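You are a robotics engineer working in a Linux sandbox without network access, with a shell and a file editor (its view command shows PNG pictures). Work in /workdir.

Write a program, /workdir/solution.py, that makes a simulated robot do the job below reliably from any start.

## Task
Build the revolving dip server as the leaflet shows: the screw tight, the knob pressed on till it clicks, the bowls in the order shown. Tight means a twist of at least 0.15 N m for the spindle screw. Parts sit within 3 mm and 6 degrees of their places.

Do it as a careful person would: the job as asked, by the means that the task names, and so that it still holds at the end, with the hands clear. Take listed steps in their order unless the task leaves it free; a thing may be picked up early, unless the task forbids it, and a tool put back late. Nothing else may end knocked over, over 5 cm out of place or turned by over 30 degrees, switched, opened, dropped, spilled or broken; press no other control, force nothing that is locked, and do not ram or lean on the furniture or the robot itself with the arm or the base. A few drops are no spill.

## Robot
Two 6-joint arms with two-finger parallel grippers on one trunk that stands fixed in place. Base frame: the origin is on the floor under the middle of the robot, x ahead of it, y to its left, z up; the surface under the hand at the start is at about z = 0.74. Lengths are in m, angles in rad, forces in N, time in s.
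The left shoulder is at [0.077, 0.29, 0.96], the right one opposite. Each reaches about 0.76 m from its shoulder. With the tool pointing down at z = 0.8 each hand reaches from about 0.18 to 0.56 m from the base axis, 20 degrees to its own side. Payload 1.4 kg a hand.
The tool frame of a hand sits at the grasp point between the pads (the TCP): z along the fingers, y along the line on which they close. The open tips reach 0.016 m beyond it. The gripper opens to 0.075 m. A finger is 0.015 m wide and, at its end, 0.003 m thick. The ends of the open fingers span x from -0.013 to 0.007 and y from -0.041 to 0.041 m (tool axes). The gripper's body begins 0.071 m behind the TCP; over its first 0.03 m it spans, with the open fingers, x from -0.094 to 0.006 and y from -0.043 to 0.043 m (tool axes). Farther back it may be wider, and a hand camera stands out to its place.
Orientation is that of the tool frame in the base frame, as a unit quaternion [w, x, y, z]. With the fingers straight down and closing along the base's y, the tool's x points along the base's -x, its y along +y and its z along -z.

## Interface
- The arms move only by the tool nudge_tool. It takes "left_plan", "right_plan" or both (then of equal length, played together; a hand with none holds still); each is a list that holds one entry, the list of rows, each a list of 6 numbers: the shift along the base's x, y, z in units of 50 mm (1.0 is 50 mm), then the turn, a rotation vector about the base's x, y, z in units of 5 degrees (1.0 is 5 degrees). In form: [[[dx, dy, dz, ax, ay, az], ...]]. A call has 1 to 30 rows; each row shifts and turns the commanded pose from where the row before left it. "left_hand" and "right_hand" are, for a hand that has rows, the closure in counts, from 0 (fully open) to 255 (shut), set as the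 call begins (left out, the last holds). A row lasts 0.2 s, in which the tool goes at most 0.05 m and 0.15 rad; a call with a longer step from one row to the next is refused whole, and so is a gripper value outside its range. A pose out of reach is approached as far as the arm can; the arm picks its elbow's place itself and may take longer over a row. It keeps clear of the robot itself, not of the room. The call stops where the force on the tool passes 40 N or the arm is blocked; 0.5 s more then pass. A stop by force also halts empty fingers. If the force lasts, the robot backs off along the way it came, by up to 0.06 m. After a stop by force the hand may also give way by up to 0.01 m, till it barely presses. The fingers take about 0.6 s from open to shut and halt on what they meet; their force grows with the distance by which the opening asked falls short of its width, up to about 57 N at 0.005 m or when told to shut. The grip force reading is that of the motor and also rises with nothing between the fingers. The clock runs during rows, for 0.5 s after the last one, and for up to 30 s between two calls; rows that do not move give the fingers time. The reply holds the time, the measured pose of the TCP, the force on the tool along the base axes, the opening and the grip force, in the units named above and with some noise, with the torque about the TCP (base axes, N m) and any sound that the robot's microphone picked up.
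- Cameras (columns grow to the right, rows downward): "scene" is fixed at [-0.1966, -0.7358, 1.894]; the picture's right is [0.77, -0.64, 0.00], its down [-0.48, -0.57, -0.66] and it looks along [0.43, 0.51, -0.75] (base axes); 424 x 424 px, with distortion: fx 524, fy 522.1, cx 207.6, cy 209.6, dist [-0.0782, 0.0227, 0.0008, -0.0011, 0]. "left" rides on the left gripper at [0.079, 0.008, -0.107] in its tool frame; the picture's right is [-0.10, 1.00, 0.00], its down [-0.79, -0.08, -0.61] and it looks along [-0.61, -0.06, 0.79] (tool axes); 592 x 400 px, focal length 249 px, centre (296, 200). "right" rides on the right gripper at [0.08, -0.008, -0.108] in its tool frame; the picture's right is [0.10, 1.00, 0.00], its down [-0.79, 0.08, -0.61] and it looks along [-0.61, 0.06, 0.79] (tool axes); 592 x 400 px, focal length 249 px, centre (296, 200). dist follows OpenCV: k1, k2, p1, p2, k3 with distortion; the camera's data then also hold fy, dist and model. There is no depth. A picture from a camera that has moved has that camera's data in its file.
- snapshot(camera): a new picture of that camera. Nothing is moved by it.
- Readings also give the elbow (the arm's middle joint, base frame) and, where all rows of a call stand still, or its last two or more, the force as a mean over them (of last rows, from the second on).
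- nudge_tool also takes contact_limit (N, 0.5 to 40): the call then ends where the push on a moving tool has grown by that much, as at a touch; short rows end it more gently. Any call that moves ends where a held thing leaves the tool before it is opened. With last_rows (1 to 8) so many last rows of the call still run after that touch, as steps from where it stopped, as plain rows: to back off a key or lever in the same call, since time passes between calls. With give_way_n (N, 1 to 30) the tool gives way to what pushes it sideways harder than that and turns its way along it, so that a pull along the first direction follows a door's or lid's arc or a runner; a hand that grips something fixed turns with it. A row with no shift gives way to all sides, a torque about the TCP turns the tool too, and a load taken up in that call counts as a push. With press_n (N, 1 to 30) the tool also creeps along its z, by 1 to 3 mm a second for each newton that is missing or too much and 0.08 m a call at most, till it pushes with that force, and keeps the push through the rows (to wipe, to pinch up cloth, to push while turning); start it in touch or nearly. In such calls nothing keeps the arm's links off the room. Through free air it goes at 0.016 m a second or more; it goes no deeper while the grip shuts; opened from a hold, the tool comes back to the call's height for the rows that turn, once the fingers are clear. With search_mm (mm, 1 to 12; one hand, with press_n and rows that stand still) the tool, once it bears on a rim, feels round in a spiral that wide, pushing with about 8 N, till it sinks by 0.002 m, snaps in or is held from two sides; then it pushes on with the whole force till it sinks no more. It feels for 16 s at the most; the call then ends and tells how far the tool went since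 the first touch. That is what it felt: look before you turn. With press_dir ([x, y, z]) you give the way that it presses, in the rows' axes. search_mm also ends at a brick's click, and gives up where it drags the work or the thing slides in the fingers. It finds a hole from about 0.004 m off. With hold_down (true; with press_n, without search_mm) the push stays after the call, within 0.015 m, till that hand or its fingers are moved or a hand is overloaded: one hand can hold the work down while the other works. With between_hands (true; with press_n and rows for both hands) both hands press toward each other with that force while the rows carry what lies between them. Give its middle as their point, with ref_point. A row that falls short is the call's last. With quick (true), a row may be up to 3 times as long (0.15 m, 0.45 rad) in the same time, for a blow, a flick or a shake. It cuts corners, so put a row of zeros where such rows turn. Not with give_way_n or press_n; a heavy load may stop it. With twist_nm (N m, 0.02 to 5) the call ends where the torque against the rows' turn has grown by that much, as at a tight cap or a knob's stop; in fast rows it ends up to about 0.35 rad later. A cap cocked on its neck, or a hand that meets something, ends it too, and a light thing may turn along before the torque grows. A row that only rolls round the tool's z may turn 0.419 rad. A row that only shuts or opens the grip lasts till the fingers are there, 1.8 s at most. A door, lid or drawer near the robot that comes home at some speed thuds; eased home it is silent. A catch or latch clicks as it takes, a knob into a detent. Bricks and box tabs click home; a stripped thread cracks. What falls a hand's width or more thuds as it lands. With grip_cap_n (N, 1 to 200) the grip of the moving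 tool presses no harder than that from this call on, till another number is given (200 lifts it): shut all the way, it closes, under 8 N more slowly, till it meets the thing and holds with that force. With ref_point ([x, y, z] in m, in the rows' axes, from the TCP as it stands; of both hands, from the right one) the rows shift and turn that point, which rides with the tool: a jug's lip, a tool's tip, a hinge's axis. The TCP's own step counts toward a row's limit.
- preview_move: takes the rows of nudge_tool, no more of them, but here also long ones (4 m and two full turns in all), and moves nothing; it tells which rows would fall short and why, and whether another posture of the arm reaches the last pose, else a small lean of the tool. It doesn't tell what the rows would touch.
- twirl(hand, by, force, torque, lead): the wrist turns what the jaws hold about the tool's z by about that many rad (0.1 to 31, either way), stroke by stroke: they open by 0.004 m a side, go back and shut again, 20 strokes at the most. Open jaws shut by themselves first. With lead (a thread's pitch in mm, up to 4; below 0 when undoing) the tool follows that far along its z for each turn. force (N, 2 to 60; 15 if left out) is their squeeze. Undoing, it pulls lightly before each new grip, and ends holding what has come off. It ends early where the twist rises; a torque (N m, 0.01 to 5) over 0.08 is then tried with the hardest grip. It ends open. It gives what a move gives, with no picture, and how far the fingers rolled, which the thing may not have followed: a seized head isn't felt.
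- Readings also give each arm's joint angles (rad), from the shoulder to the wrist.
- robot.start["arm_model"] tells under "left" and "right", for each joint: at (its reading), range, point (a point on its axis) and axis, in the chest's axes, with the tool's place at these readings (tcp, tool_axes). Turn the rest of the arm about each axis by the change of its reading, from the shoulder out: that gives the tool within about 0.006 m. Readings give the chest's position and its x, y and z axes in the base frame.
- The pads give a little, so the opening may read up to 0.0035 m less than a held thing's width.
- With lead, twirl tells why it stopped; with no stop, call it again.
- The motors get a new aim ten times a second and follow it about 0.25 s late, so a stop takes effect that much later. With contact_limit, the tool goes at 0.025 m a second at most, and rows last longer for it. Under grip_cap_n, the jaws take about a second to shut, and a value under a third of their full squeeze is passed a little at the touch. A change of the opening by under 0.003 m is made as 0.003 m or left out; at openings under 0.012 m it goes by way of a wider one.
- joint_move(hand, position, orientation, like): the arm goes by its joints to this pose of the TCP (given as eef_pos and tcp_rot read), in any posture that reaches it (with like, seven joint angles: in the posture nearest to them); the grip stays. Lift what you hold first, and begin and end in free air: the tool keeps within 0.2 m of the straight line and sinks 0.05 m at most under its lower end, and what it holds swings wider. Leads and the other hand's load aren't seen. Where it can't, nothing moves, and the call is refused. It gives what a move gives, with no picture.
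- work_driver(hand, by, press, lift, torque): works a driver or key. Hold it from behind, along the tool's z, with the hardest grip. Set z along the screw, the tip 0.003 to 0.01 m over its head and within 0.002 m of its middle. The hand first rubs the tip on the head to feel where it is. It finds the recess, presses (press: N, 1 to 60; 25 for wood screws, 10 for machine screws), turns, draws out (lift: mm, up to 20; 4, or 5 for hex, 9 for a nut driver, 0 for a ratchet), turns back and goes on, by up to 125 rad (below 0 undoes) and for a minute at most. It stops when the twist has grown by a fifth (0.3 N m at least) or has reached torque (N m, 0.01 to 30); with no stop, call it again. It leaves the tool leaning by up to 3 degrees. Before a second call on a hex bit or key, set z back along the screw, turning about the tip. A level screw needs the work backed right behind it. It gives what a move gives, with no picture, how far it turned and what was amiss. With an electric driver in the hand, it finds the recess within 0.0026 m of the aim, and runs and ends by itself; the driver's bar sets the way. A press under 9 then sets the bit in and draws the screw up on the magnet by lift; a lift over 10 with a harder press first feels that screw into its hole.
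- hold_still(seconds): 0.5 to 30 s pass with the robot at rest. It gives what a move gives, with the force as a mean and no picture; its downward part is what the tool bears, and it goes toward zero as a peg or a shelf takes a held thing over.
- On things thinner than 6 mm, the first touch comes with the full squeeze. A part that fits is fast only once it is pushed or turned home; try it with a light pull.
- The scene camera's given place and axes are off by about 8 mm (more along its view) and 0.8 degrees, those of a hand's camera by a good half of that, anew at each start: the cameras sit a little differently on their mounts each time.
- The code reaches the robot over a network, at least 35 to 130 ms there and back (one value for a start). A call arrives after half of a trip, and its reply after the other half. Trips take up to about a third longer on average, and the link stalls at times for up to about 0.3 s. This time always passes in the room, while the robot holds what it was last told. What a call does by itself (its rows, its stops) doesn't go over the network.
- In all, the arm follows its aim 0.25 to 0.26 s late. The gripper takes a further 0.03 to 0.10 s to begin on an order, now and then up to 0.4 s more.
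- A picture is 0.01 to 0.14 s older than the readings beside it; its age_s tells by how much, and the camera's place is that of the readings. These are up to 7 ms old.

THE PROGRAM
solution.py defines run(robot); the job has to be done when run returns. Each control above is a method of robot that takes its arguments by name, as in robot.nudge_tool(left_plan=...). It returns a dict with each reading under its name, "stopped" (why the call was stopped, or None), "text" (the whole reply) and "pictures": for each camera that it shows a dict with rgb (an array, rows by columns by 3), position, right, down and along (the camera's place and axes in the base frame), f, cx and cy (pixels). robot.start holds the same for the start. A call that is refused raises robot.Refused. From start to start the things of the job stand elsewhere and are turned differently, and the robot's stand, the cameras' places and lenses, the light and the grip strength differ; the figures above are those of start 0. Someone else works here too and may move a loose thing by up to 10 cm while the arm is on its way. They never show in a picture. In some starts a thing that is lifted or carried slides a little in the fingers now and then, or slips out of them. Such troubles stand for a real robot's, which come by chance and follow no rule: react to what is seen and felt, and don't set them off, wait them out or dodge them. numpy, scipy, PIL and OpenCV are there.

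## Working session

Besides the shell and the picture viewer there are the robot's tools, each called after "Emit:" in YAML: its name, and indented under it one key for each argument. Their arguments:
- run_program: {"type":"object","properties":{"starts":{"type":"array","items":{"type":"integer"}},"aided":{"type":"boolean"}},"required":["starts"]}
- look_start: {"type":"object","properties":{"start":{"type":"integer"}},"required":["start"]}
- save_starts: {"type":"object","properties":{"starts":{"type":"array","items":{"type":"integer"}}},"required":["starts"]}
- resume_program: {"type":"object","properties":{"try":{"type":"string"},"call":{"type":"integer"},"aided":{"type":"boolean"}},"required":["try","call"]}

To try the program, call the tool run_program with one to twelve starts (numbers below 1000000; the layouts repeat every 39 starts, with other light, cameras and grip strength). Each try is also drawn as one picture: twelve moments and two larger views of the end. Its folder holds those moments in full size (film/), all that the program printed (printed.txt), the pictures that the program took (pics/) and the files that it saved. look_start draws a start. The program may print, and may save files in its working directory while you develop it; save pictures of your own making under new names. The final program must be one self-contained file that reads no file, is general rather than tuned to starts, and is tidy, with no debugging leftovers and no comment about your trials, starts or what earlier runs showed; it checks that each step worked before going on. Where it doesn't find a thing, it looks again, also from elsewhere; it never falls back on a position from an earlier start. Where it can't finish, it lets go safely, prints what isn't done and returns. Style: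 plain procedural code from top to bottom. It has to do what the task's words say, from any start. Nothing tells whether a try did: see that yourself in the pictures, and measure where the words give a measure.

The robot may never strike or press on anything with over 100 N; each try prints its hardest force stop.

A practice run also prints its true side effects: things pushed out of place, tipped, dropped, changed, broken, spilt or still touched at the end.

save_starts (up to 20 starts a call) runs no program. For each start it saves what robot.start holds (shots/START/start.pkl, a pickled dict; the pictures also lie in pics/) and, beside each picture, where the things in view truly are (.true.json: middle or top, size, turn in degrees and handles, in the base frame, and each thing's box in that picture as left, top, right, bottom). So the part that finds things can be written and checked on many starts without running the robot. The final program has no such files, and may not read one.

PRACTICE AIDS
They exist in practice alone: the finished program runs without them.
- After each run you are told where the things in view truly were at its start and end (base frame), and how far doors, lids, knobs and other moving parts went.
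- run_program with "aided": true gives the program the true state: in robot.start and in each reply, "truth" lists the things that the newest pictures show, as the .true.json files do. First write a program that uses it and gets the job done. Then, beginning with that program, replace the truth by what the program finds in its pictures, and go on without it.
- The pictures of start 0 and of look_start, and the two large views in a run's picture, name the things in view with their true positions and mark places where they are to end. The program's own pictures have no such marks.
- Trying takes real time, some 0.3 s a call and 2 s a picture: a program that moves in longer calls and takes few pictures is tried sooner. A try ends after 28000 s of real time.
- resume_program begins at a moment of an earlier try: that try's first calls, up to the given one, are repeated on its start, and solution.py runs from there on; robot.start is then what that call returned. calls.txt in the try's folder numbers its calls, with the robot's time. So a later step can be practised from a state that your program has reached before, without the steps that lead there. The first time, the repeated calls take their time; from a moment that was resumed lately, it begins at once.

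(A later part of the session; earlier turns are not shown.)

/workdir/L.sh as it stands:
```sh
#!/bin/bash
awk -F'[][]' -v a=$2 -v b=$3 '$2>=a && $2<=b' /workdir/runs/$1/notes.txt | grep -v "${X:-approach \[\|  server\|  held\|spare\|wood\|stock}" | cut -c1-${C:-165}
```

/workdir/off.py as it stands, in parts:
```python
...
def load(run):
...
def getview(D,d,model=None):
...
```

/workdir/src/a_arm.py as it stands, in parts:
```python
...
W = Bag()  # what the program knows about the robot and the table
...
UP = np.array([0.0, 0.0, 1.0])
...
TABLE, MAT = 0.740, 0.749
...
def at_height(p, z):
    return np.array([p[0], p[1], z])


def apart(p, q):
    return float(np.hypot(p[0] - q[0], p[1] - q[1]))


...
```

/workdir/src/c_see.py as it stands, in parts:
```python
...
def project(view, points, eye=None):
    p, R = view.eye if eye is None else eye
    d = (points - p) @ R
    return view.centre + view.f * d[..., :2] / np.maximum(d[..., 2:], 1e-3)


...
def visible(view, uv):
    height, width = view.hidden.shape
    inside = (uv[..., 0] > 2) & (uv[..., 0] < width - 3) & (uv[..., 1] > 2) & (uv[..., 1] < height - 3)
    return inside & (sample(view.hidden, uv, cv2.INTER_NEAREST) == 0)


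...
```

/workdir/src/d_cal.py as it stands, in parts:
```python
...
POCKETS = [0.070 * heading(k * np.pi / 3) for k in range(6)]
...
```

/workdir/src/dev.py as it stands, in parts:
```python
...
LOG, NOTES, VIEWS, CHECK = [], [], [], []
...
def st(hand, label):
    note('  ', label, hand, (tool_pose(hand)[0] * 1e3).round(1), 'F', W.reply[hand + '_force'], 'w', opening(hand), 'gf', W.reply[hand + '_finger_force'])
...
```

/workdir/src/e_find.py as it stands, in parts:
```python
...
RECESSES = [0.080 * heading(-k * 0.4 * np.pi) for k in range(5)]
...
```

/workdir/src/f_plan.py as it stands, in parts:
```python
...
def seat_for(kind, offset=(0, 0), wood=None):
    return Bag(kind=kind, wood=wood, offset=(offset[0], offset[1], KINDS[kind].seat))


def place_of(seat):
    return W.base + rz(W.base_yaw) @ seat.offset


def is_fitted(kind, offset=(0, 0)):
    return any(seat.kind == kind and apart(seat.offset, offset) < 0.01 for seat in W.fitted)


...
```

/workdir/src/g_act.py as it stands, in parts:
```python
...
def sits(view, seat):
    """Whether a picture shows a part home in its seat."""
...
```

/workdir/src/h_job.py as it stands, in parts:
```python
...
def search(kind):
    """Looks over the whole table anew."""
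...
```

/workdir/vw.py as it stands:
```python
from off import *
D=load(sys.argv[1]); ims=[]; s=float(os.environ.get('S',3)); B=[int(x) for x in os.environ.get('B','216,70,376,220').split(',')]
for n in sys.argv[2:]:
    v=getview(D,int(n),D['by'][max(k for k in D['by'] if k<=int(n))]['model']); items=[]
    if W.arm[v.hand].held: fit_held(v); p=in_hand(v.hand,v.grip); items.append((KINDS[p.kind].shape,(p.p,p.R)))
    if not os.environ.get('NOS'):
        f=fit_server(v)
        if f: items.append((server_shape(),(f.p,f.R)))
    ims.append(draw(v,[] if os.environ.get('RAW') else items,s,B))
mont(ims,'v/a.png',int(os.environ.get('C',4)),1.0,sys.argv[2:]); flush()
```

View /workdir/v/a.png

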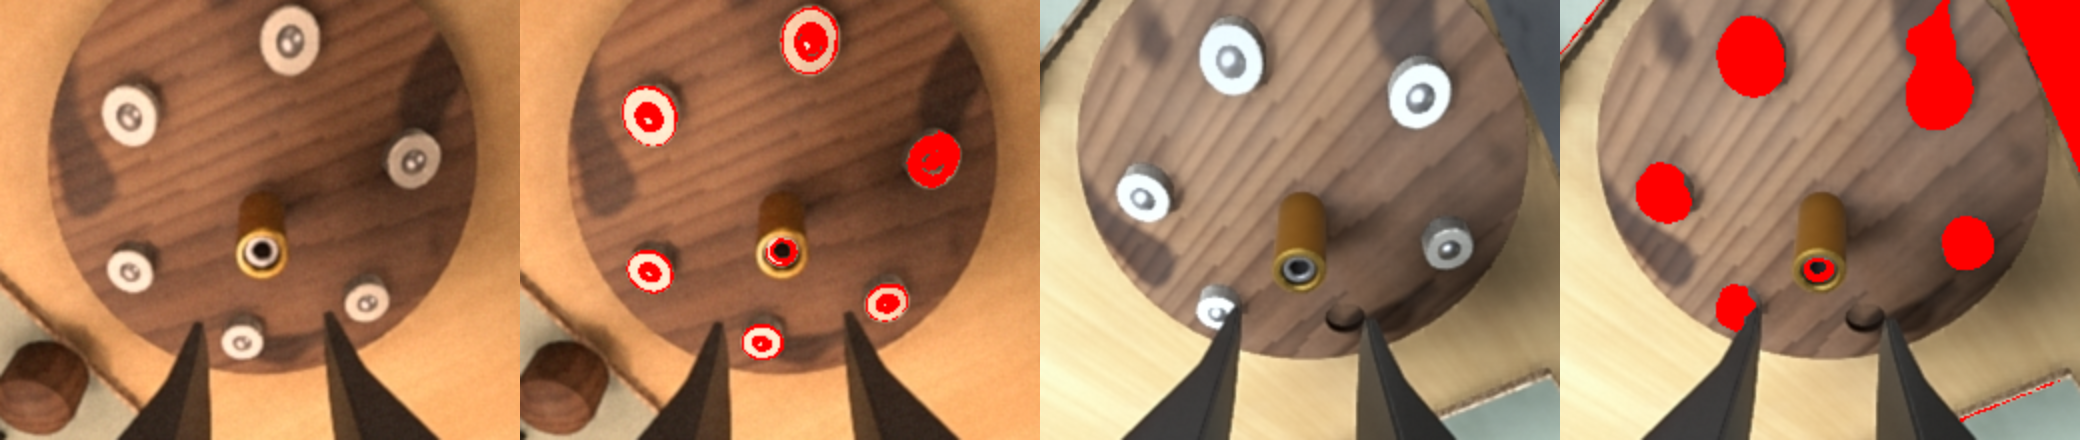

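```bash
cd /workdir && cat off.py | cut -c1-200 | head -40; cat > st.py <<'E'
# offline: sits() on filled and empty seats; python3 st.py 'RUN*' -> v/st.pkl
from off import *
import re
rows=[]
for r in sorted(os.path.basename(r) for r in glob.glob('runs/'+sys.argv[1]) if os.path.exists(r+'/log.pkl')):
    D=load(r)
    for n,d in sorted(D['by'].items()):
        if not ('leave_in_seat' in d['tag'] or 'check_seats' in d['tag']) or not d['truth']: continue
        v=getview(D,n,d['model']); fitted=list(W.fitted); base,yaw=W.base,W.base_yaw
        if not is_fitted('top'): seats=[seat_for('glide',p) for p in POCKETS]+[seat_for('bush')]
        elif not is_fitted('knob'): seats=[seat_for(k) for k in ('washer','screw','knob')][int(is_fitted('screw')):][:2+int(is_fitted('washer'))]
        else: seats=[seat_for('bowl',p) for p in RECESSES]
        tb=[t for t in v.truth if t['name'].endswith(('base','top')) and apart(t['centre'],base)<.04]
        if not tb: continue
        for s in seats:
            W.fitted,W.base,W.base_yaw=list(fitted),base,yaw
            pos=place_of(s)-base+at_height(np.array(tb[0]['centre']),TABLE)
            there=any(s.kind in t['name'].split()[-1] and apart(t['centre'],pos)<.006 for t in v.truth)
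            known=is_fitted(s.kind,s.offset)
            if there!=known and known is False: continue
            if known and not there and s.kind!='screw' and not visible(v,project(v,place_of(s)+.01*UP)): continue
            if not known: W.fitted.append(s)
            NOTES.clear(); ok=sits(v,s); l=[x for x in NOTES if 'sits' in x]
            if l: a=l[-1].split('sits')[1].split(); rows.append((s.kind,known,there,ok,float(a[0]),int(a[1]),float(a[2]),r[1:3]+'_'+r[9:],n,'check' in d['tag'],s is not None and bool(fitted) and apart(fitted[-1].offset,s.offset)<.001 and fitted[-1].kind==s.kind))
pickle.dump(rows,open('v/st_%s.pkl'%sys.argv[2],'wb'))
E
(timeout 560 python3 st.py '029*' a & timeout 560 python3 st.py '02[67]*' b; wait); ls -la v/st_*
```

```text
import glob,pickle,os,sys,zlib
for _f in sorted(glob.glob('/workdir/src/[a-h]_*.py'))+['/workdir/src/dev.py']: exec(compile(open(_f).read(),_f,'exec'))
from mont import mont
list_parts=_list_parts; save=lambda:None
np.set_printoptions(precision=4,suppress=True,linewidth=190)
def load(run):
    run=glob.glob(f'/workdir/runs/{run}')[0]
    D=pickle.load(open(run+'/log.pkl','rb')); D['run']=run
    files=[f for f in sorted(glob.glob(run+'/pics/*.png'),key=lambda f:int(os.path.basename(f).split('_')[0])) if not os.path.basename(f).startswith('000')]
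    files=files[len(files)-len(D['views']):]
    for d,f in zip(D['views'],files): d['file']=f
    D['by']={d['n']:d for d in D['views']}; D['models']={h:np.r_[m,np.zeros(21-len(m))] for h,m in D['models'].items()}
    W.arm={h:Bag(model=D['models'][h],mount=D['mounts'][h][0],mount_weight=D['mounts'][h][1],held=None,tint=D.get('tints',{}).get(h)) for h in SIDE}
    W.robot=Bag(n=0,truth=D['truth0']); W.fitted=[]; W.loose=[]
    return D
def state(D,i):
    vars(W).update(pickle.loads(zlib.decompress(D['check'][i][2])))
def getview(D,d,model=None):
    if isinstance(d,int):
        d=D['by'][max(n for n in D['by'] if n<=d)]
        c=[i for i,c in enumerate(D['check']) if c[0]<=d['n']]
        if c: state(D,c[-1])
        W.base,W.base_yaw,W.fitted=d['base'],d['yaw'],d['fitted']; W.arm[d['hand']].held=d['held'] and Bag(**vars(d['held'])); W.robot.truth=d['truth']
    v=Bag(**d); v.rgb=cv2.imread(d['file'])[...,::-1].copy()
    W.arm[v.hand].model=D['models'][v.hand] if model is None else model
    develop(v); return v
def draw(v,items,s=2,box=None,col=(0,255,0)):
    im=np.ascontiguousarray(v.rgb[...,::-1]); x0=y0=0
    if box is not None:
        x0,y0=max(0,int(box[0])),max(0,int(box[1])); im=im[y0:int(box[3]),x0:int(box[2])]
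    im=cv2.resize(im,None,fx=s,fy=s,interpolation=cv2.INTER_CUBIC)
    for shape,pose in items:
        P=outline(v,shape,pose)[0]
        for u in project(v,P): cv2.circle(im,tuple(np.round((u-[x0,y0]+.5)*s-.5).astype(int).tolist()),0 if s<3 else 1,col,-1)
    return im
def world(D):
    th={}
    for d in [dict(truth=D['truth0'])]+D['views']:
        for t in d['truth'] or []: th[(t['name'],tuple(np.round(t['centre'],2)))]=t
    return list(th.values())
-rw-r--r-- 1 agent agent 36274 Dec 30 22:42 v/st_a.pklTraceback (most recent call last):
  File "/workdir/st.py", line 21, in <module>
    if known and not there and s.kind!='screw' and not visible(v,project(v,place_of(s)+.01*UP)): continue
                                                       ~~~~~~~^^^^^^^^^^^^^^^^^^^^^^^^^^^^^^^^^
  File "/workdir/src/c_see.py", line 68, in visible
    return inside & (sample(view.hidden, uv, cv2.INTER_NEAREST) == 0)
                     ~~~~~~^^^^^^^^^^^^^^^^^^^^^^^^^^^^^^^^^^^^
  File "/workdir/src/c_see.py", line 60, in sample
    grid = np.clip(uv, -9, 999).astype(np.float32).reshape(-1, uv.shape[-2], 2)
                                                               ~~~~~~~~^^^^
IndexError: tuple index out of range
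```

```bash
cd /workdir && sed -i 's/ and not visible(v,project(v,place_of(s)+.01\*UP)): continue/: continue/' st.py && (timeout 560 python3 st.py '026*' b & timeout 560 python3 st.py '02[457]*' c; wait); cat > st2.py <<'E'
import pickle,glob,numpy as np
R=[r for f in glob.glob('v/st_*.pkl') for r in pickle.load(open(f,'rb'))]
for k in ('glide','bush','washer','screw','knob','bowl'):
    T=[r for r in R if r[0]==k and r[1] and r[2] and (r[9] or r[10])]; F=[r for r in R if r[0]==k and not r[1]]
    print(k,'real',len(T),'rejected',sum(not r[3] for r in T),[r[4:9] for r in sorted(T,key=lambda r:r[4]) if not r[3] and r[7]!='29_53'][:7])
    print('   weakest accepted',[r[4:7] for r in sorted(T,key=lambda r:r[4]) if r[3]][:8])
    print('   empty',len(F),'accepted',sum(r[3] for r in F),[r[3:9] for r in sorted(F,key=lambda r:-r[4]-r[3])[:8]])
E
python3 st2.py | tr -d "'" | cut -c1-420
```

```text
glide real 497 rejected 93 [(0.0, 0, 0.32, 29_57, 341), (0.0, 0, 0.64, 29_57, 341), (0.0, 0, 0.57, 29_57, 344), (0.0, 0, 0.48, 29_57, 344), (0.0, 0, 0.47, 29_57, 347), (0.0, 0, 0.37, 29_57, 347), (0.0, 0, 0.37, 25_26, 529)]
   weakest accepted [(0.49, 17, 0.46), (0.53, 19, 0.54), (0.62, 24, 0.4), (0.68, 28, 0.61), (0.68, 28, 0.41), (0.68, 25, 0.4), (0.72, 28, 0.78), (0.74, 29, 0.84)]
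   empty 440 accepted 0 [(False, 0.8, 8, 0.1, 26_19, 234), (False, 0.77, 48, 0.0, 29_59, 160), (False, 0.77, 46, 0.0, 27_82, 159), (False, 0.76, 41, 0.0, 29_47, 132), (False, 0.76, 37, 0.0, 27_84, 155), (False, 0.75, 41, 0.0, 29_57, 151), (False, 0.75, 43, 0.0, 27_83, 156), (False, 0.74, 34, 0.0, 24_13, 191)]
bush real 74 rejected 0 []
   weakest accepted [(0.53, 34, 0.95), (0.57, 36, 0.92), (0.57, 36, 0.95), (0.58, 37, 0.93), (0.59, 38, 0.72), (0.59, 38, 0.93), (0.6, 37, 0.48), (0.61, 37, 0.51)]
   empty 174 accepted 1 [(True, 0.9, 19, 0.0, 29_47, 188), (False, 1.0, 13, 0.0, 27_78, 195), (False, 0.87, 20, 0.0, 29_53, 194), (False, 0.8, 20, 0.0, 24_13, 221), (False, 0.78, 18, 0.0, 27_83, 216), (False, 0.73, 19, 0.0, 26_15, 219), (False, 0.72, 13, 0.0, 29_49, 221), (False, 0.43, 28, 0.0, 29_59, 229)]
washer real 31 rejected 6 [(0.78, 46, -0.08, 29_59, 440), (0.78, 47, -0.06, 26_38, 1070), (0.85, 50, 0.0, 29_57, 424), (0.9, 55, -0.0, 26_15, 467), (0.9, 52, -0.0, 26_23, 450), (0.91, 62, -0.01, 27_84, 424)]
   weakest accepted [(0.72, 43, 1.0), (0.73, 45, 1.0), (0.73, 45, 1.0), (0.77, 40, 0.9), (0.77, 41, 0.54), (0.79, 48, 1.0), (0.81, 48, 0.43), (0.82, 49, 0.98)]
   empty 25 accepted 0 [(False, 0.55, 34, 0.1, 24_30, 480), (False, 0.54, 36, 0.0, 29_51, 407), (False, 0.52, 34, 0.0, 25_11, 396), (False, 0.49, 32, 0.0, 29_47, 359), (False, 0.49, 30, 0.0, 25_36, 402), (False, 0.47, 31, 0.1, 27_80, 383), (False, 0.45, 30, 0.0, 27_83, 384), (False, 0.45, 28, 0.09, 26_23, 402)]
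screw real 24 rejected 0 []
   weakest accepted [(0.68, 19, 0.49), (0.68, 17, 0.0), (0.76, 16, 0.26), (0.76, 22, 0.76), (0.77, 23, 0.21), (0.77, 23, 0.13), (0.78, 18, 0.0), (0.81, 25, 0.28)]
   empty 56 accepted 1 [(True, 0.48, 12, -0.1, 27_84, 392), (False, 0.44, 11, -0.1, 27_78, 365), (False, 0.42, 10, -0.02, 25_11, 396), (False, 0.4, 10, -0.1, 24_13, 444), (False, 0.38, 10, -0.09, 25_1, 392), (False, 0.38, 9, 0.33, 27_84, 424), (False, 0.37, 7, 0.36, 27_84, 427), (False, 0.32, 8, -0.12, 29_47, 359)]
knob real 0 rejected 0 []
   weakest accepted []
   empty 59 accepted 3 [(True, 0.48, 37, 0.0, 26_38, 1181), (True, 0.47, 43, 0.0, 25_11, 423), (True, 0.45, 43, 0.0, 24_24, 455), (False, 0.45, 40, 0.0, 25_7, 480), (False, 0.45, 39, 0.0, 27_83, 545), (False, 0.45, 40, 0.0, 27_84, 427), (False, 0.43, 42, 0.01, 26_15, 467), (False, 0.42, 39, 0.0, 26_23, 450)]
bowl real 253 rejected 1 [(0.93, 142, 0.87, 29_51, 840)]
   weakest accepted [(0.49, 72, 1.0), (0.6, 78, 0.8), (0.6, 63, 0.97), (0.64, 42, 0.85), (0.65, 56, 0.9), (0.65, 86, 0.95), (0.68, 63, 0.97), (0.69, 31, 1.0)]
   empty 361 accepted 1 [(True, 0.5, 7, 0.0, 27_80, 892), (False, 0.42, 14, 0.03, 27_78, 712), (False, 0.42, 39, -0.0, 26_15, 749), (False, 0.41, 25, 0.0, 25_26, 987), (False, 0.39, 72, 0.0, 29_47, 728), (False, 0.39, 37, -0.17, 26_15, 786), (False, 0.37, 68, 0.0, 24_35, 744), (False, 0.36, 47, 0.0, 29_51, 742)]
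```

```bash
cd /workdir && grep -B1 -h "released knob" runs/02[3-9]*/notes.txt | grep sits | awk '{printf "%s/%s/%s ", $3,$4,$5}'; echo; ./L.sh 029_start57 338 348 | cut -c1-100; python3 - <<'E'
from off import *
T=[]
for r in sorted(glob.glob('runs/02[3-9]*/log.pkl')):
    D=pickle.load(open(r,'rb')); T+=[(r[6:8]+'_'+r.split('start')[1].split('/')[0],)+tuple(np.round(t,2).tolist()) for t in D['tints'].values() if t is not None]
T.sort(key=lambda t:t[2]); print(T[:4],T[-8:]); T.sort(key=lambda t:t[1]); print(T[:3],T[-3:])
E
```

```text
0.82/83/0.53 0.88/86/0.58 0.90/76/0.09 0.88/91/0.16 0.89/90/0.36 0.84/80/0.52 0.84/81/0.49 0.86/86/0.40 0.84/85/0.10 0.87/98/0.34 0.90/94/0.49 0.89/98/0.20 0.86/80/0.53 0.91/103/0.09 0.88/91/0.58 0.89/94/0.20 0.87/82/0.54 0.89/91/0.45 0.87/93/0.48 0.84/88/0.11 0.89/89/0.52 0.90/91/0.44 0.89/102/0.45 0.89/93/0.49 0.89/94/0.48 0.91/97/0.17 0.84/85/0.21 
[338]    sits 0.67 59 1.00 [ 0.2  0.1 -0.3] [-0.005 -0.009  0.   ]
[338]    released bush err [-4.   4.5  0.4] tilt 0 1 z [0.761, 0.807]
[341]    sits 1.00 32 0.72 [0.3 0.  0.5] [ 0.     0.003 -0.002]
[341]    sits 1.00 37 1.00 [-0.5  0.2  0.4] [-0.003 -0.011  0.   ]
[341]    sits 1.00 37 0.97 [0.1 0.  0.5] [-0.003  0.002 -0.   ]
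[341]    sits 1.00 33 0.67 [-0.1 -0.3  0.5] [-0.001 -0.005 -0.   ]
[341]    sits 0.00 0 0.32 [0. 0. 0.] [0. 0. 0.]
[341]    sits 0.00 0 0.64 [0. 0. 0.] [0. 0. 0.]
[341]    sits 0.61 37 0.51 [ 0.3 -0.1 -0.8] [-0.009 -0.004  0.   ]
[344]    sits 1.00 33 0.56 [ 0.1 -0.5  0.4] [ 0.003 -0.005  0.   ]
[344]    sits 0.00 0 0.48 [0. 0. 0.] [0. 0. 0.]
[347]    sits 0.97 31 0.67 [ 0.6 -0.1  0.6] [0.002 0.003 0.001]
[347] ===== 8 top t=477 mem 370 cpu 70
[347] move top left 4.1 [0.574 0.448 0.748] [ 15.  25. -30.  25.   0.] None
[('26_9', -0.09000000357627869, -0.05999999865889549), ('23_27', -0.07000000029802322, -0.029999999329447746), ('23_27', -0.05999999865889549, -0.029999999329447746), ('23_32', -0.05000000074505806, -0.029999999329447746)] [('29_47', -0.07000000029802322, 0.05999999865889549), ('29_59', -0.07999999821186066, 0.05999999865889549), ('25_1', -0.05999999865889549, 0.07999999821186066), ('29_53', -0.07999999821186066, 0.07999999821186066), ('29_57', -0.07999999821186066, 0.07999999821186066), ('29_57', -0.07000000029802322, 0.09000000357627869), ('25_1', -0.05999999865889549, 0.10000000149011612), ('29_53', -0.03999999910593033, 0.11999999731779099)]
[('26_9', -0.10000000149011612, 0.019999999552965164), ('26_9', -0.09000000357627869, -0.05999999865889549), ('29_51', -0.09000000357627869, 0.009999999776482582)] [('26_19', -0.05000000074505806, 0.03999999910593033), ('29_53', -0.03999999910593033, 0.11999999731779099), ('26_19', -0.029999999329447746, 0.009999999776482582)]
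```

```bash
cd /workdir && ./L.sh 029_start49 870 1134 | grep "hover\|lowered bowl\|NOT\|move" | cut -c1-135 | awk '{$4=$5=$6=$7=""; print}' | sed 's/  */ /g' | head -64
```

```text
[872] hover bowl tilt 1 0 z [0.793, 0.823] believed [-1.5 0.1 12.4] true [-1.5 1.8 12.6]
[875] hover bowl tilt 1 0 z [0.79, 0.821] believed [3.7 1.1 9.1] true [2.2 1.2 9. ]
[880] hover bowl tilt 0 0 z [0.792, 0.823] believed [ 1.4 1.3 11.6] true [-1. 1.1 11.9]
[883] hover bowl tilt 1 0 z [0.793, 0.823] believed [-0.6 0.4 11.8] true [-2.9 0.2 11.9]
[887] lowered bowl tilt 2 2 z [0.785, 0.818] believed [2.6 3. 4.6] true [-1.2 0.4 5.4]
[894] hover bowl tilt 0 1 z [0.797, 0.827] believed [-1.4 -1. 15.4] true [-4. -2.2 15.8]
[897] hover bowl tilt 1 0 z [0.795, 0.826] believed [ 1.3 0. 13.9] true [-1.7 -1.2 13.7]
[901] lowered bowl tilt 1 2 z [0.786, 0.818] believed [2.4 2.8 4.8] true [-0.6 1.3 6.1]
[909] hover bowl tilt 1 1 z [0.794, 0.825] believed [-3.7 0.9 12.9] true [-5. 0.1 13. ]
[914] hover bowl tilt 1 0 z [0.793, 0.824] believed [-0.5 1.4 12.2] true [-0.5 2.3 12.3]
[918] hover bowl tilt 1 0 z [0.792, 0.823] believed [ 0.3 1. 11.4] true [ 0.4 1.2 12.3]
[922] lowered bowl tilt 9 1 z [0.781, 0.822] believed [2.8 4.9 4.5] true [0.6 2.8 6. ]
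[928] hover bowl ] tilt 10 7 z [0.787, 0.83] believed [ 0.3 0.6 10.1] true [-4. -4.5 12.1]
[933] hover bowl tilt 3 2 z [0.794, 0.828] believed [-2.2 -3.7 12.7] true [-4.7 -6.3 14.3]
[938] hover bowl tilt 2 1 z [0.793, 0.825] believed [-2.4 -1.7 10.9] true [-3.8 -3.4 12. ]
[943] hover bowl tilt 2 1 z [0.795, 0.826] believed [-2.3 -0.7 12.9] true [-3.6 -2.2 13. ]
[947] lowered bowl tilt 1 1 z [0.788, 0.819] believed [-5.3 3. 5.4] true [-8.9 0.7 6. ]
[952] hover bowl tilt 0 1 z [0.793, 0.824] believed [-2.1 -1.4 11.2] true [-3.6 -3.3 12.2]
[957] hover bowl tilt 1 0 z [0.796, 0.826] believed [ 0.4 2.2 13.8] true [-0.7 0.6 14.4]
[961] hover bowl tilt 1 1 z [0.792, 0.824] believed [-2.1 1.9 10.4] true [-4. 0.9 10.9]
[966] hover bowl tilt 1 1 z [0.792, 0.824] believed [-2. 0.7 10.7] true [-4. -0.1 11.1]
[970] lowered bowl ] tilt 1 1 z [0.79, 0.821] believed [-2.6 1.2 7.1] true [-5.1 -0.2 8.1]
[975] hover bowl tilt 1 0 z [0.796, 0.826] believed [ 2. -1. 13.4] true [ 0. -2.2 13.8]
[979] lowered bowl tilt 0 0 z [0.792, 0.823] believed [1.9 0.5 9.1] true [-2. -0.3 9.8]
[986] hover bowl tilt 1 1 z [0.795, 0.826] believed [ 0.7 3. 13.9] true [-0.5 1.5 14.5]
[991] hover bowl tilt 1 1 z [0.793, 0.824] believed [ 1.3 2.5 11.2] true [ 0.7 1.3 11.8]
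[994] lowered bowl tilt 1 0 z [0.793, 0.823] believed [ 1. 5.5 11. ] true [-1.6 2.3 11.9]
[999] hover bowl tilt 1 0 z [0.792, 0.822] believed [-1.9 -4.7 9.7] true [-3.4 -6.5 10.2]
[1004] hover bowl tilt 1 1 z [0.793, 0.824] believed [-2.2 -2.7 10.8] true [-3.3 -4.5 10.8]
[1008] lowered bowl tilt 1 1 z [0.791, 0.821] believed [-2.6 -1.5 7.6] true [-5.4 -2.5 8.8]
[1011] NOT IN 
[1019] move bowl -0.134 0.749] [-15. 35. 75. 35. 0.] None
[1043] hover bowl tilt 1 0 z [0.792, 0.823] believed [-1.3 -0.6 12. ] true [-2. 1.3 11.9]
[1047] hover bowl tilt 1 0 z [0.791, 0.822] believed [ 0.1 0.3 11.2] true [-0. 2.3 11.7]
[1051] lowered bowl tilt 1 2 z [0.785, 0.816] believed [1.9 1.6 5.2] true [1.1 0.6 5.6]
[1057] hover bowl tilt 3 1 z [0.792, 0.825] believed [ 0.1 -0.8 12.7] true [-0.6 1. 12.8]
[1061] lowered bowl tilt 4 2 z [0.784, 0.818] believed [2. 3. 6.1] true [0.4 2.8 6.3]
[1066] hover bowl tilt 2 1 z [0.793, 0.825] believed [-0. 1.4 13.3] true [-0.8 2.6 13.1]
[1070] lowered bowl tilt 1 1 z [0.786, 0.817] believed [3.2 6. 4.2] true [1.4 5.5 6.1]
[1078] hover bowl tilt 1 2 z [0.789, 0.82] believed [-5.3 -3.5 8.6] true [-6.6 -2.7 9. ]
[1083] hover bowl tilt 2 1 z [0.793, 0.825] believed [ 0.8 -3.1 12.9] true [-0.1 -1.3 13.4]
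[1086] hover bowl tilt 1 1 z [0.791, 0.822] believed [-0.8 -0.6 10.8] true [-2.1 1.2 10.6]
[1090] lowered bowl tilt 1 1 z [0.785, 0.816] believed [0.3 0.9 4.8] true [-0.4 0.8 5.1]
[1095] hover bowl tilt 1 0 z [0.792, 0.823] believed [-2.8 -1.2 11.7] true [-3.2 0.5 12.6]
[1100] hover bowl ] tilt 1 0 z [0.792, 0.824] believed [-1.7 -0.7 12.4] true [-2.2 0.6 12.5]
[1104] lowered bowl tilt 2 1 z [0.785, 0.817] believed [2.8 5.1 5.9] true [1.2 3.8 6.3]
[1112] hover bowl tilt 2 0 z [0.794, 0.826] believed [-1.8 -0.7 14. ] true [-2.4 0.6 14.2]
[1117] hover bowl tilt 2 0 z [0.793, 0.825] believed [ 2.2 1.1 13.4] true [ 1.7 2.5 13.6]
[1121] hover bowl tilt 1 1 z [0.79, 0.822] believed [ 0.7 -1.1 10.8] true [-0.6 0.3 10.5]
[1125] lowered bowl tilt 1 1 z [0.784, 0.815] believed [2.2 1.2 4.2] true [-0.2 -0.2 4.8]
```

```bash
cd /workdir && ./L.sh 029_start49 850 1134 | grep "lowered right\|move\|!" | cut -c1-110;  S=1 B=0,0,592,400 C=3 NOS=1 RAW=1 python3 vw.py 029_start49 887 994 1125 >/dev/null; ls runs/029_start49/film | tr '\n' ' '
```

```text
[850] move bowl right 9.3 [ 0.535 -0.166  0.749] [-45.  35.  45.  35.   0.] None
[885]    lowered right [433.5 141.6 816.1] F [-0.8, -1.3, 2.5] w 0.0530 gf 15.7000
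[899]    lowered right [433.2 142.2 815.8] F [1.8, 0.2, 4.0] w 0.0530 gf 16.6000
[920]    lowered right [438.4 144.  814.2] F [-2.8, -3.5, 4.3] w 0.0530 gf 16.5000
[945]    lowered right [428.5 140.5 815.2] F [-2.1, -1.2, 6.6] w 0.0530 gf 16.5000
[968]    lowered right [432.  140.  816.9] F [-2.0, -1.3, 6.6] w 0.0530 gf 15.8000
[977]    lowered right [435.4 139.  818.4] F [-3.4, -4.3, 7.2] w 0.0530 gf 16.6000
[992]    lowered right [435.1 143.1 819.8] F [0.1, 1.4, 3.8] w 0.0530 gf 16.5000
[1006]    lowered right [429.6 137.5 817.6] F [-1.4, -0.8, 6.8] w 0.0530 gf 16.4000
[1019] move bowl right 10.4 [ 0.51  -0.134  0.749] [-15.  35.  75.  35.   0.] None
[1049]    lowered right [437.9 140.7 815.2] F [1.5, 0.0, 6.3] w 0.0508 gf 16.4000
[1059]    lowered right [437.8 140.9 815.1] F [1.1, -0.1, 3.0] w 0.0508 gf 15.6000
[1068]    lowered right [438.5 144.1 815.4] F [-1.6, -2.7, 4.9] w 0.0508 gf 16.6000
[1088]    lowered right [437.5 140.2 814. ] F [-0.4, -2.0, 5.0] w 0.0508 gf 17.0000
[1102]    lowered right [438.8 142.6 815.2] F [2.1, 0.9, 3.8] w 0.0508 gf 16.5000
[1123]    lowered right [438.1 139.6 813.5] F [-0.9, -2.4, 3.5] w 0.0508 gf 16.5000
00_0s.png 01_49s.png 02_91s.png 03_145s.png 04_261s.png 05_403s.png 06_556s.png 07_762s.png 08_950s.png 09_1174s.png 10_1371s.png 11_1639s.png 
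```

View /workdir/v/a.png

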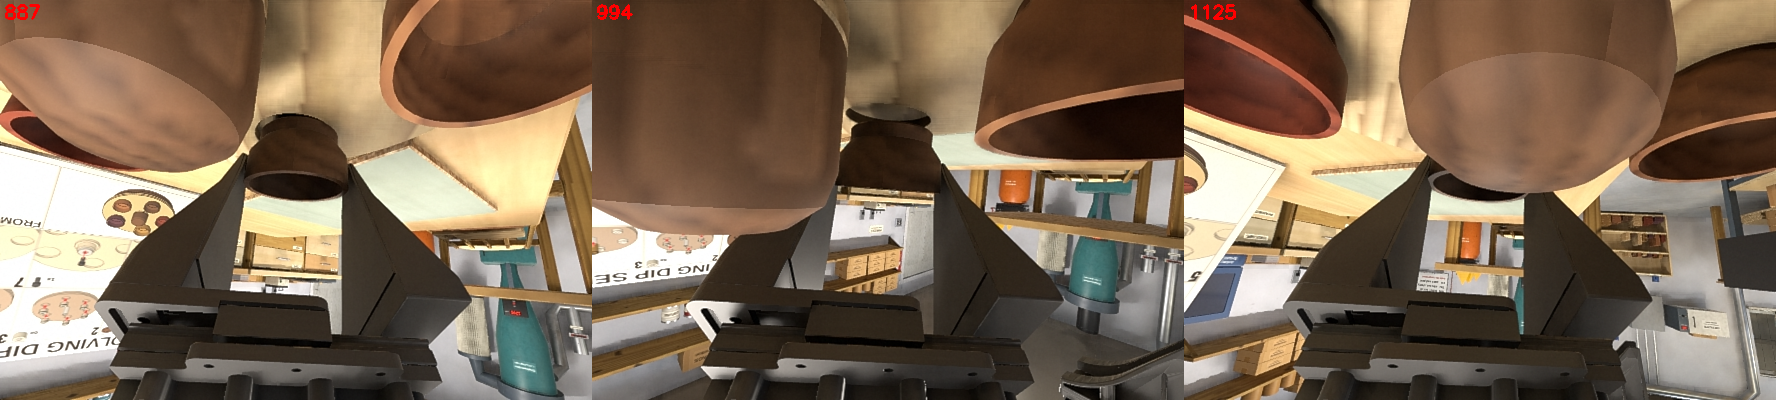

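```bash
cd /workdir && cat > tl.py <<'E'
import re,glob,sys,collections
S=collections.defaultdict(list)
for f in sorted(glob.glob('runs/'+sys.argv[1]+'/notes.txt')):
    cur=None
    for l in open(f):
        m=re.match(r'\[(\d+)\] move (\w+) (\w+) (\S+) \[[^\]]*\] \[([^\]]*)\] (None)?',l)
        if m:
            cur=None
            if m[6]: cur=[0,0]; S[m[2],int(float(m[5].split()[3]))].append(cur)
        if cur and re.search(r'lowered \w+ err',l): cur[0]+=1
        if cur and 'hover' in l: cur[1]+=1
for k in ('glide','washer','bowl','bush'):
    print(k,'; '.join('%d: n%d low %.1f hov %.1f'%(t,len(v),sum(x[0] for x in v)/len(v),sum(x[1] for x in v)/len(v)) for (kk,t),v in sorted((a,[x for x in b if x[0]]) for a,b in S.items()) if kk==k and v))
E
python3 tl.py '02[3-9]*'; for r in 57 59; do ./L.sh 029_start$r 425 520 | grep "hover\|lowered screw\|NOT\|move\|refind screw\|lifted" | cut -c1-135; done; ./L.sh 029_start47 398 490 | grep "NONE\|move\|refind\|lifted" | cut -c1-135
```

```text
glide -10: n1 low 1.0 hov 1.0; -5: n3 low 1.0 hov 1.0; 0: n78 low 1.1 hov 1.4; 5: n27 low 1.0 hov 1.3; 10: n30 low 1.0 hov 1.3; 15: n18 low 1.4 hov 1.9; 20: n9 low 1.2 hov 2.3; 25: n8 low 1.9 hov 2.2; 30: n4 low 1.0 hov 1.0; 35: n1 low 1.0 hov 1.0; 40: n1 low 1.0 hov 1.0
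washer 5: n1 low 1.0 hov 1.0; 10: n5 low 1.0 hov 1.0; 15: n4 low 1.0 hov 1.0; 20: n13 low 1.5 hov 2.5; 25: n3 low 2.0 hov 2.7; 30: n1 low 2.0 hov 6.0
bowl -10: n1 low 1.0 hov 1.0; -5: n1 low 2.0 hov 2.0; 0: n7 low 1.0 hov 1.4; 5: n7 low 1.0 hov 1.3; 10: n12 low 1.2 hov 1.6; 15: n14 low 1.1 hov 2.1; 20: n15 low 1.1 hov 1.3; 25: n26 low 1.1 hov 1.6; 30: n21 low 1.5 hov 2.7; 35: n20 low 2.0 hov 4.2; 40: n8 low 1.0 hov 1.2; 45: n5 low 1.0 hov 1.6; 50: n1 low 1.0 hov 1.0
bush -5: n1 low 1.0 hov 1.0; 0: n2 low 1.0 hov 1.0; 5: n3 low 1.0 hov 2.3; 10: n5 low 1.0 hov 1.4; 15: n9 low 2.7 hov 4.2; 20: n7 low 1.0 hov 1.1; 25: n3 low 1.0 hov 1.3
[427] move screw left 20.3 [ 0.409 -0.099  0.752] [-70.  30. -15.  30.   0.] [0.329 0.311 0.743]
[433]    refind screw err [-3.1  4.3  1.4] tilt 79 79 z [0.744, 0.765]
[441]    lifted screw err [-2.8  4.1  1.8] tilt 81 82 z [0.767, 0.787]
[448] move screw left 9.4 [0.329 0.311 0.743] [-15. -25. -30.  55.   0.] None
[453]    refind screw err [-6.8  4.7  0.2] tilt 79 79 z [0.735, 0.756]
[461]    lifted screw err [-6.1  4.2 -0.5] tilt 80 80 z [0.757, 0.778]
[468]    hover screw err [-4.5  4.5 -0.9] tilt 3 1 z [0.82, 0.846] believed [-1.1  1.1 16.2] true [ 1.1  0.2 17.1]
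[471]    hover screw err [-4.   4.3 -0.7] tilt 3 2 z [0.821, 0.848] believed [ 0.3  0.3 18.3] true [ 1.7 -0.6 19. ]
[475]    lowered screw err [-3.5  4.1 -1.6] tilt 3 2 z [0.814, 0.841] believed [10.5 -5.7 11.1] true [11.3 -5.8 12.6]
[476] NOT IN screw
[482] move screw left 9.5 [0.327 0.312 0.743] [-15. -25.  -0.  55.   0.] None
[487]    refind screw err [-7.4  4.6  0.3] tilt 79 79 z [0.735, 0.756]
[495]    lifted screw err [-7.2  4.1  0.3] tilt 81 80 z [0.757, 0.777]
[502]    hover screw err [-4.4  4.6 -0.1] tilt 1 1 z [0.821, 0.847] believed [-0.2  0.  17.7] true [ 1.  -0.2 17.9]
[506]    lowered screw err [-3.5  4.4  0.4] tilt 0 1 z [0.803, 0.829] believed [-0.7  0.   0.6] true [ 0.1 -0.3  0.3]
[427]    hover washer err [-0.6  5.2  0.1] tilt 1 3 z [0.808, 0.818] believed [ 0.3 -1.6  3.8] true [ 0.9 -0.1  3.7]
[432]    hover washer err [-1.9  5.2  0.1] tilt 1 1 z [0.813, 0.823] believed [ 0.1 -1.2  9. ] true [ 1.9 -0.1  8.9]
[443] move screw right 26.1 [ 0.337 -0.343  0.752] [-17.  25. -30.  25.   0.] [ 0.301 -0.077  0.743]
[448]    refind screw err [1.4 2.9 0.6] tilt 79 79 z [0.744, 0.765]
[455]    lifted screw err [1.8 3.  0.6] tilt 81 82 z [0.759, 0.779]
[461] move screw right 9.5 [ 0.301 -0.077  0.743] [-30. -30.  45.  50.   0.] None
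[466]    refind screw err [-1.6  4.3  0.3] tilt 79 79 z [0.735, 0.756]
[475]    lifted screw err [-2.3  3.4 -0.7] tilt 80 81 z [0.749, 0.769]
[484]    hover screw err [-1.5  5.   0.4] tilt 3 1 z [0.82, 0.847] believed [-0.1  0.2 17.9] true [ 1.   1.9 17.5]
[488]    lowered screw err [-1.5  5.4  0.6] tilt 4 3 z [0.814, 0.841] believed [ 8.6 10.4 11.7] true [ 9.4 11.2 11.1]
[490] NOT IN screw
[497] move screw right 2.1 [ 0.565 -0.22   0.749] [15. 20. 45. 20.  0.] None
[502]    refind screw err [ 1.   5.4 -0. ] tilt 0 0 z [0.749, 0.775]
[511]    lifted screw err [-0.2  5.3 -0.1] tilt 2 4 z [0.771, 0.797]
[519]    hover screw err [-1.7  5.5 -0.6] tilt 3 1 z [0.819, 0.845] believed [-0.1  0.7 15.9] true [ 1.2  1.8 16.5]
[400]    refind 0.45 21 [-3.6 -0.4 -0.1] [79. 47.]
[400]    refind screw err [-13.6   1.7   0.2] tilt 79 79 z [0.744, 0.765]
[400] move screw right 18.8 [ 0.296 -0.225  0.752] [ 47.  -5. 105.  -5.   0.] [0.266 0.004 0.743]
[407]    refind 0.99 44 [3.6 0.2 0.1] [79. 97.]
[407]    refind screw err [-10.    1.9   0.4] tilt 79 79 z [0.744, 0.765]
[407] move screw left 11.5 [ 0.309 -0.228  0.752] [-83.  45.  60. -35.   0.] None
[414]    refind 0.34 20 [ 4.   5.9 -0.3] [  79. -155.]
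[414]    refind screw NONE
[472] move screw right 24.7 [ 0.309 -0.228  0.752] [ 96. -10. 105. -10.   0.] [ 0.268 -0.053  0.743]
[477]    refind 0.79 34 [0.5 0.9 0.1] [79. 97.]
[477]    refind screw err [-10.2   2.5   0.5] tilt 79 79 z [0.744, 0.765]
[486]    lifted screw err [-10.4   2.8   0.9] tilt 80 80 z [0.76, 0.78]
```

```bash
cd /workdir && cat > bias.py <<'E'
import re,glob,sys,collections,numpy as np
S=collections.defaultdict(list)
V=lambda s:np.array([float(x) for x in s.split()])
for f in sorted(glob.glob('runs/'+sys.argv[1]+'/notes.txt')):
    for l in open(f):
        m=re.match(r'\[(\d+)\] move (\w+) (\w+) (\S+) \[[^\]]*\] \[([^\]]*)\] (None)?',l)
        if m: a=V(m[5]); yaw,tilt=np.radians(a[2]),a[3]; k=0; M=np.array([[np.cos(yaw),np.sin(yaw)],[-np.sin(yaw),np.cos(yaw)]])
        m=re.search(r'(hover|lowered) (\w+) err.*believed \[([^\]]*)\] true \[([^\]]*)\]',l)
        if m and m[1]=='hover': hb,ht=V(m[3]),V(m[4])
        elif m:
            k+=1; t=V(m[4]); cut={'glide':4.5,'washer':2,'screw':6,'bowl':3.5}.get(m[2])
            if cut and k<3 and np.hypot(*(ht-hb)[:2])<5: S[m[2],'neg' if tilt<-12 else '0-10' if tilt<12 else '15-25' if tilt<27 else '30+'].append((*(M@ht[:2]),*(M@(ht-hb)[:2]),t[2]<cut,*(M@V(m[3])[:2]-M@hb[:2])))
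np.set_printoptions(precision=1,suppress=True,linewidth=200)
for k,v in sorted(S.items()):
    v=np.array(v); ok=v[:,4]>0
    print(k,len(v),'true-believed',v[:,2:4].mean(0),'sd',v[:,2:4].std(0),'| in',ok.sum(),'along',v[ok,0].mean().round(1),'| out along',v[~ok,0],'across',v[~ok,1],'slide',v[~ok,5:].mean(0) if (~ok).any() else '')
E
python3 bias.py '02[3-9]*' | cut -c1-330
```

```text
('bowl', '0-10') 31 true-believed [1.4 0.2] sd [0.7 0.7] | in 28 along 1.4 | out along [3.4 2.1 1.5] across [ 1.1  1.4 -0.6] slide [-0.4 -0.6]
('bowl', '15-25') 58 true-believed [1.3 0.3] sd [0.9 0.6] | in 46 along 0.9 | out along [0.9 0.4 1.6 0.9 3.1 4.  0.5 1.9 2.2 1.1 1.  2.2] across [ 0.2 -0.9 -0.2  0.8  0.7 -1.3  1.  -0.5  0.   0.1 -0.6  0.8] slide [0.4 0.3]
('bowl', '30+') 62 true-believed [0.5 0.3] sd [1.2 0.7] | in 44 along 0.2 | out along [ 1.6  1.1  3.1  1.9  3.1  2.5  2.9  2.7 -3.8 -0.7 -0.5 -0.7  0.5 -0.2 -1.9 -2.1  2.2  0.8] across [ 0.7  0.4  1.   1.1  1.   0.9 -0.4  0.6 -1.2 -1.7  1.1  0.8  0.7 -0.9  2.2  0.4  0.6  0.8] slide [ 2.  -0.2]
('glide', '0-10') 141 true-believed [ 0.3 -0.1] sd [0.7 0.5] | in 139 along 0.0 | out along [0.8 4. ] across [-0.8  1. ] slide [-1.7 -0.1]
('glide', '15-25') 41 true-believed [ 0.4 -0.3] sd [1.1 0.5] | in 34 along 0.1 | out along [-0.   2.3  0.7  0.4  2.3  2.4 -0.9] across [ 0.4 -0.3 -0.6  0.6 -0.4 -0.7 -0.3] slide [ 0.4 -0.1]
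('glide', '30+') 6 true-believed [ 0.8 -0.1] sd [0.6 0.6] | in 6 along 0.7 | out along [] across [] slide 
('screw', '15-25') 1 true-believed [ 1.7 -0.1] sd [0. 0.] | in 1 along 2.1 | out along [] across [] slide 
('screw', '30+') 22 true-believed [ 0.6 -0.1] sd [1.  0.5] | in 19 along 0.2 | out along [1.7 1.8 2.1] across [0.8 0.3 0.6] slide [11.6 -0.1]
('screw', 'neg') 9 true-believed [-0.1 -0.1] sd [1.1 0.8] | in 9 along 0.1 | out along [] across [] slide 
('washer', '0-10') 6 true-believed [-0.  -0.2] sd [0.5 0.7] | in 4 along -0.7 | out along [-0.8  0.2] across [-0.8  0.1] slide [1.  0.3]
('washer', '15-25') 27 true-believed [ 1.3 -0.2] sd [1.9 0.8] | in 15 along 0.4 | out along [ 2.   3.5  3.5 -5.1 -0.8  3.5  2.8  5.5  2.7  0.6  3.3  3.3] across [-0.6 -0.7 -0.5 -2.1 -0.8 -0.9 -0.1  1.6  1.6  0.9 -0.6  0.8] slide [1.7 0.3]
('washer', '30+') 2 true-believed [ 0.7 -0.1] sd [1.  0.1] | in 1 along -0.0 | out along [2.1] across [0.7] slide [2.4 1. ]
```

```bash
cd /workdir && ls && wc -l src/*.py | head -30 && cat build.sh && cat ed.py
```

```text
L.sh
an1.py
an2.py
an3.py
an4.py
bias.py
build.sh
cov.py
cov2.py
cov3.py
cov4.py
det.py
e1.py
e2.py
e3.py
e4.py
e5.py
ed.py
err.py
fing.py
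fit0.py
hv.py
hv2.py
hv3.py
hv4.py
lagan.py
leaf.py
lowstat.py
ly.py
mont.py
mp.py
off.py
old
pics
pl.py
rep.py
rf.py
rs.py
runs
runs_006_start0.pkl
runs_006_start9.pkl
scr.py
shots
shp.py
solution.py
src
src_bak_c6
src_bak_c7
src_bak_c8
src_bak_c9
st.py
st2.py
start0
survey.py
survey2.py
sz.py
t.py
t1.py
t2.py
t3.py
t4.py
tg.py
tl.py
tw.py
tw2.py
tw3.py
up.py
v
vw.py
wt.py
   181 src/a_arm.py
   239 src/b_move.py
   182 src/c_see.py
   187 src/d_cal.py
    69 src/dev.py
    43 src/dev0.py
    35 src/dev1.py
   325 src/e_find.py
   269 src/f_plan.py
   277 src/g_act.py
   338 src/h_job.py
    34 src/kin.py
     1 src/state22.py
    13 src/x1.py
    56 src/x2.py
    66 src/x3.py
    85 src/x4.py
    13 src/x5.py
    24 src/x6.py
     1 src/xf.py
    56 src/xlib.py
     9 src/xr.py
  2503 total
#!/bin/bash
# usage: build.sh x1  -> dev build
cat src/[a-h]_*.py src/dev.py src/$1.py > solution.py; python3 -c "import solution"
def sub(f,a,b):
    s=open(f'/workdir/src/{f}.py').read(); assert a in s,(f,a); open(f'/workdir/src/{f}.py','w').write(s.replace(a,b))
def between(f,a,b,new):
    s=open(f'/workdir/src/{f}.py').read(); i=s.index(a); j=s.index(b,i+1) if b else len(s); open(f'/workdir/src/{f}.py','w').write(s[:i]+new+s[j:])
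```

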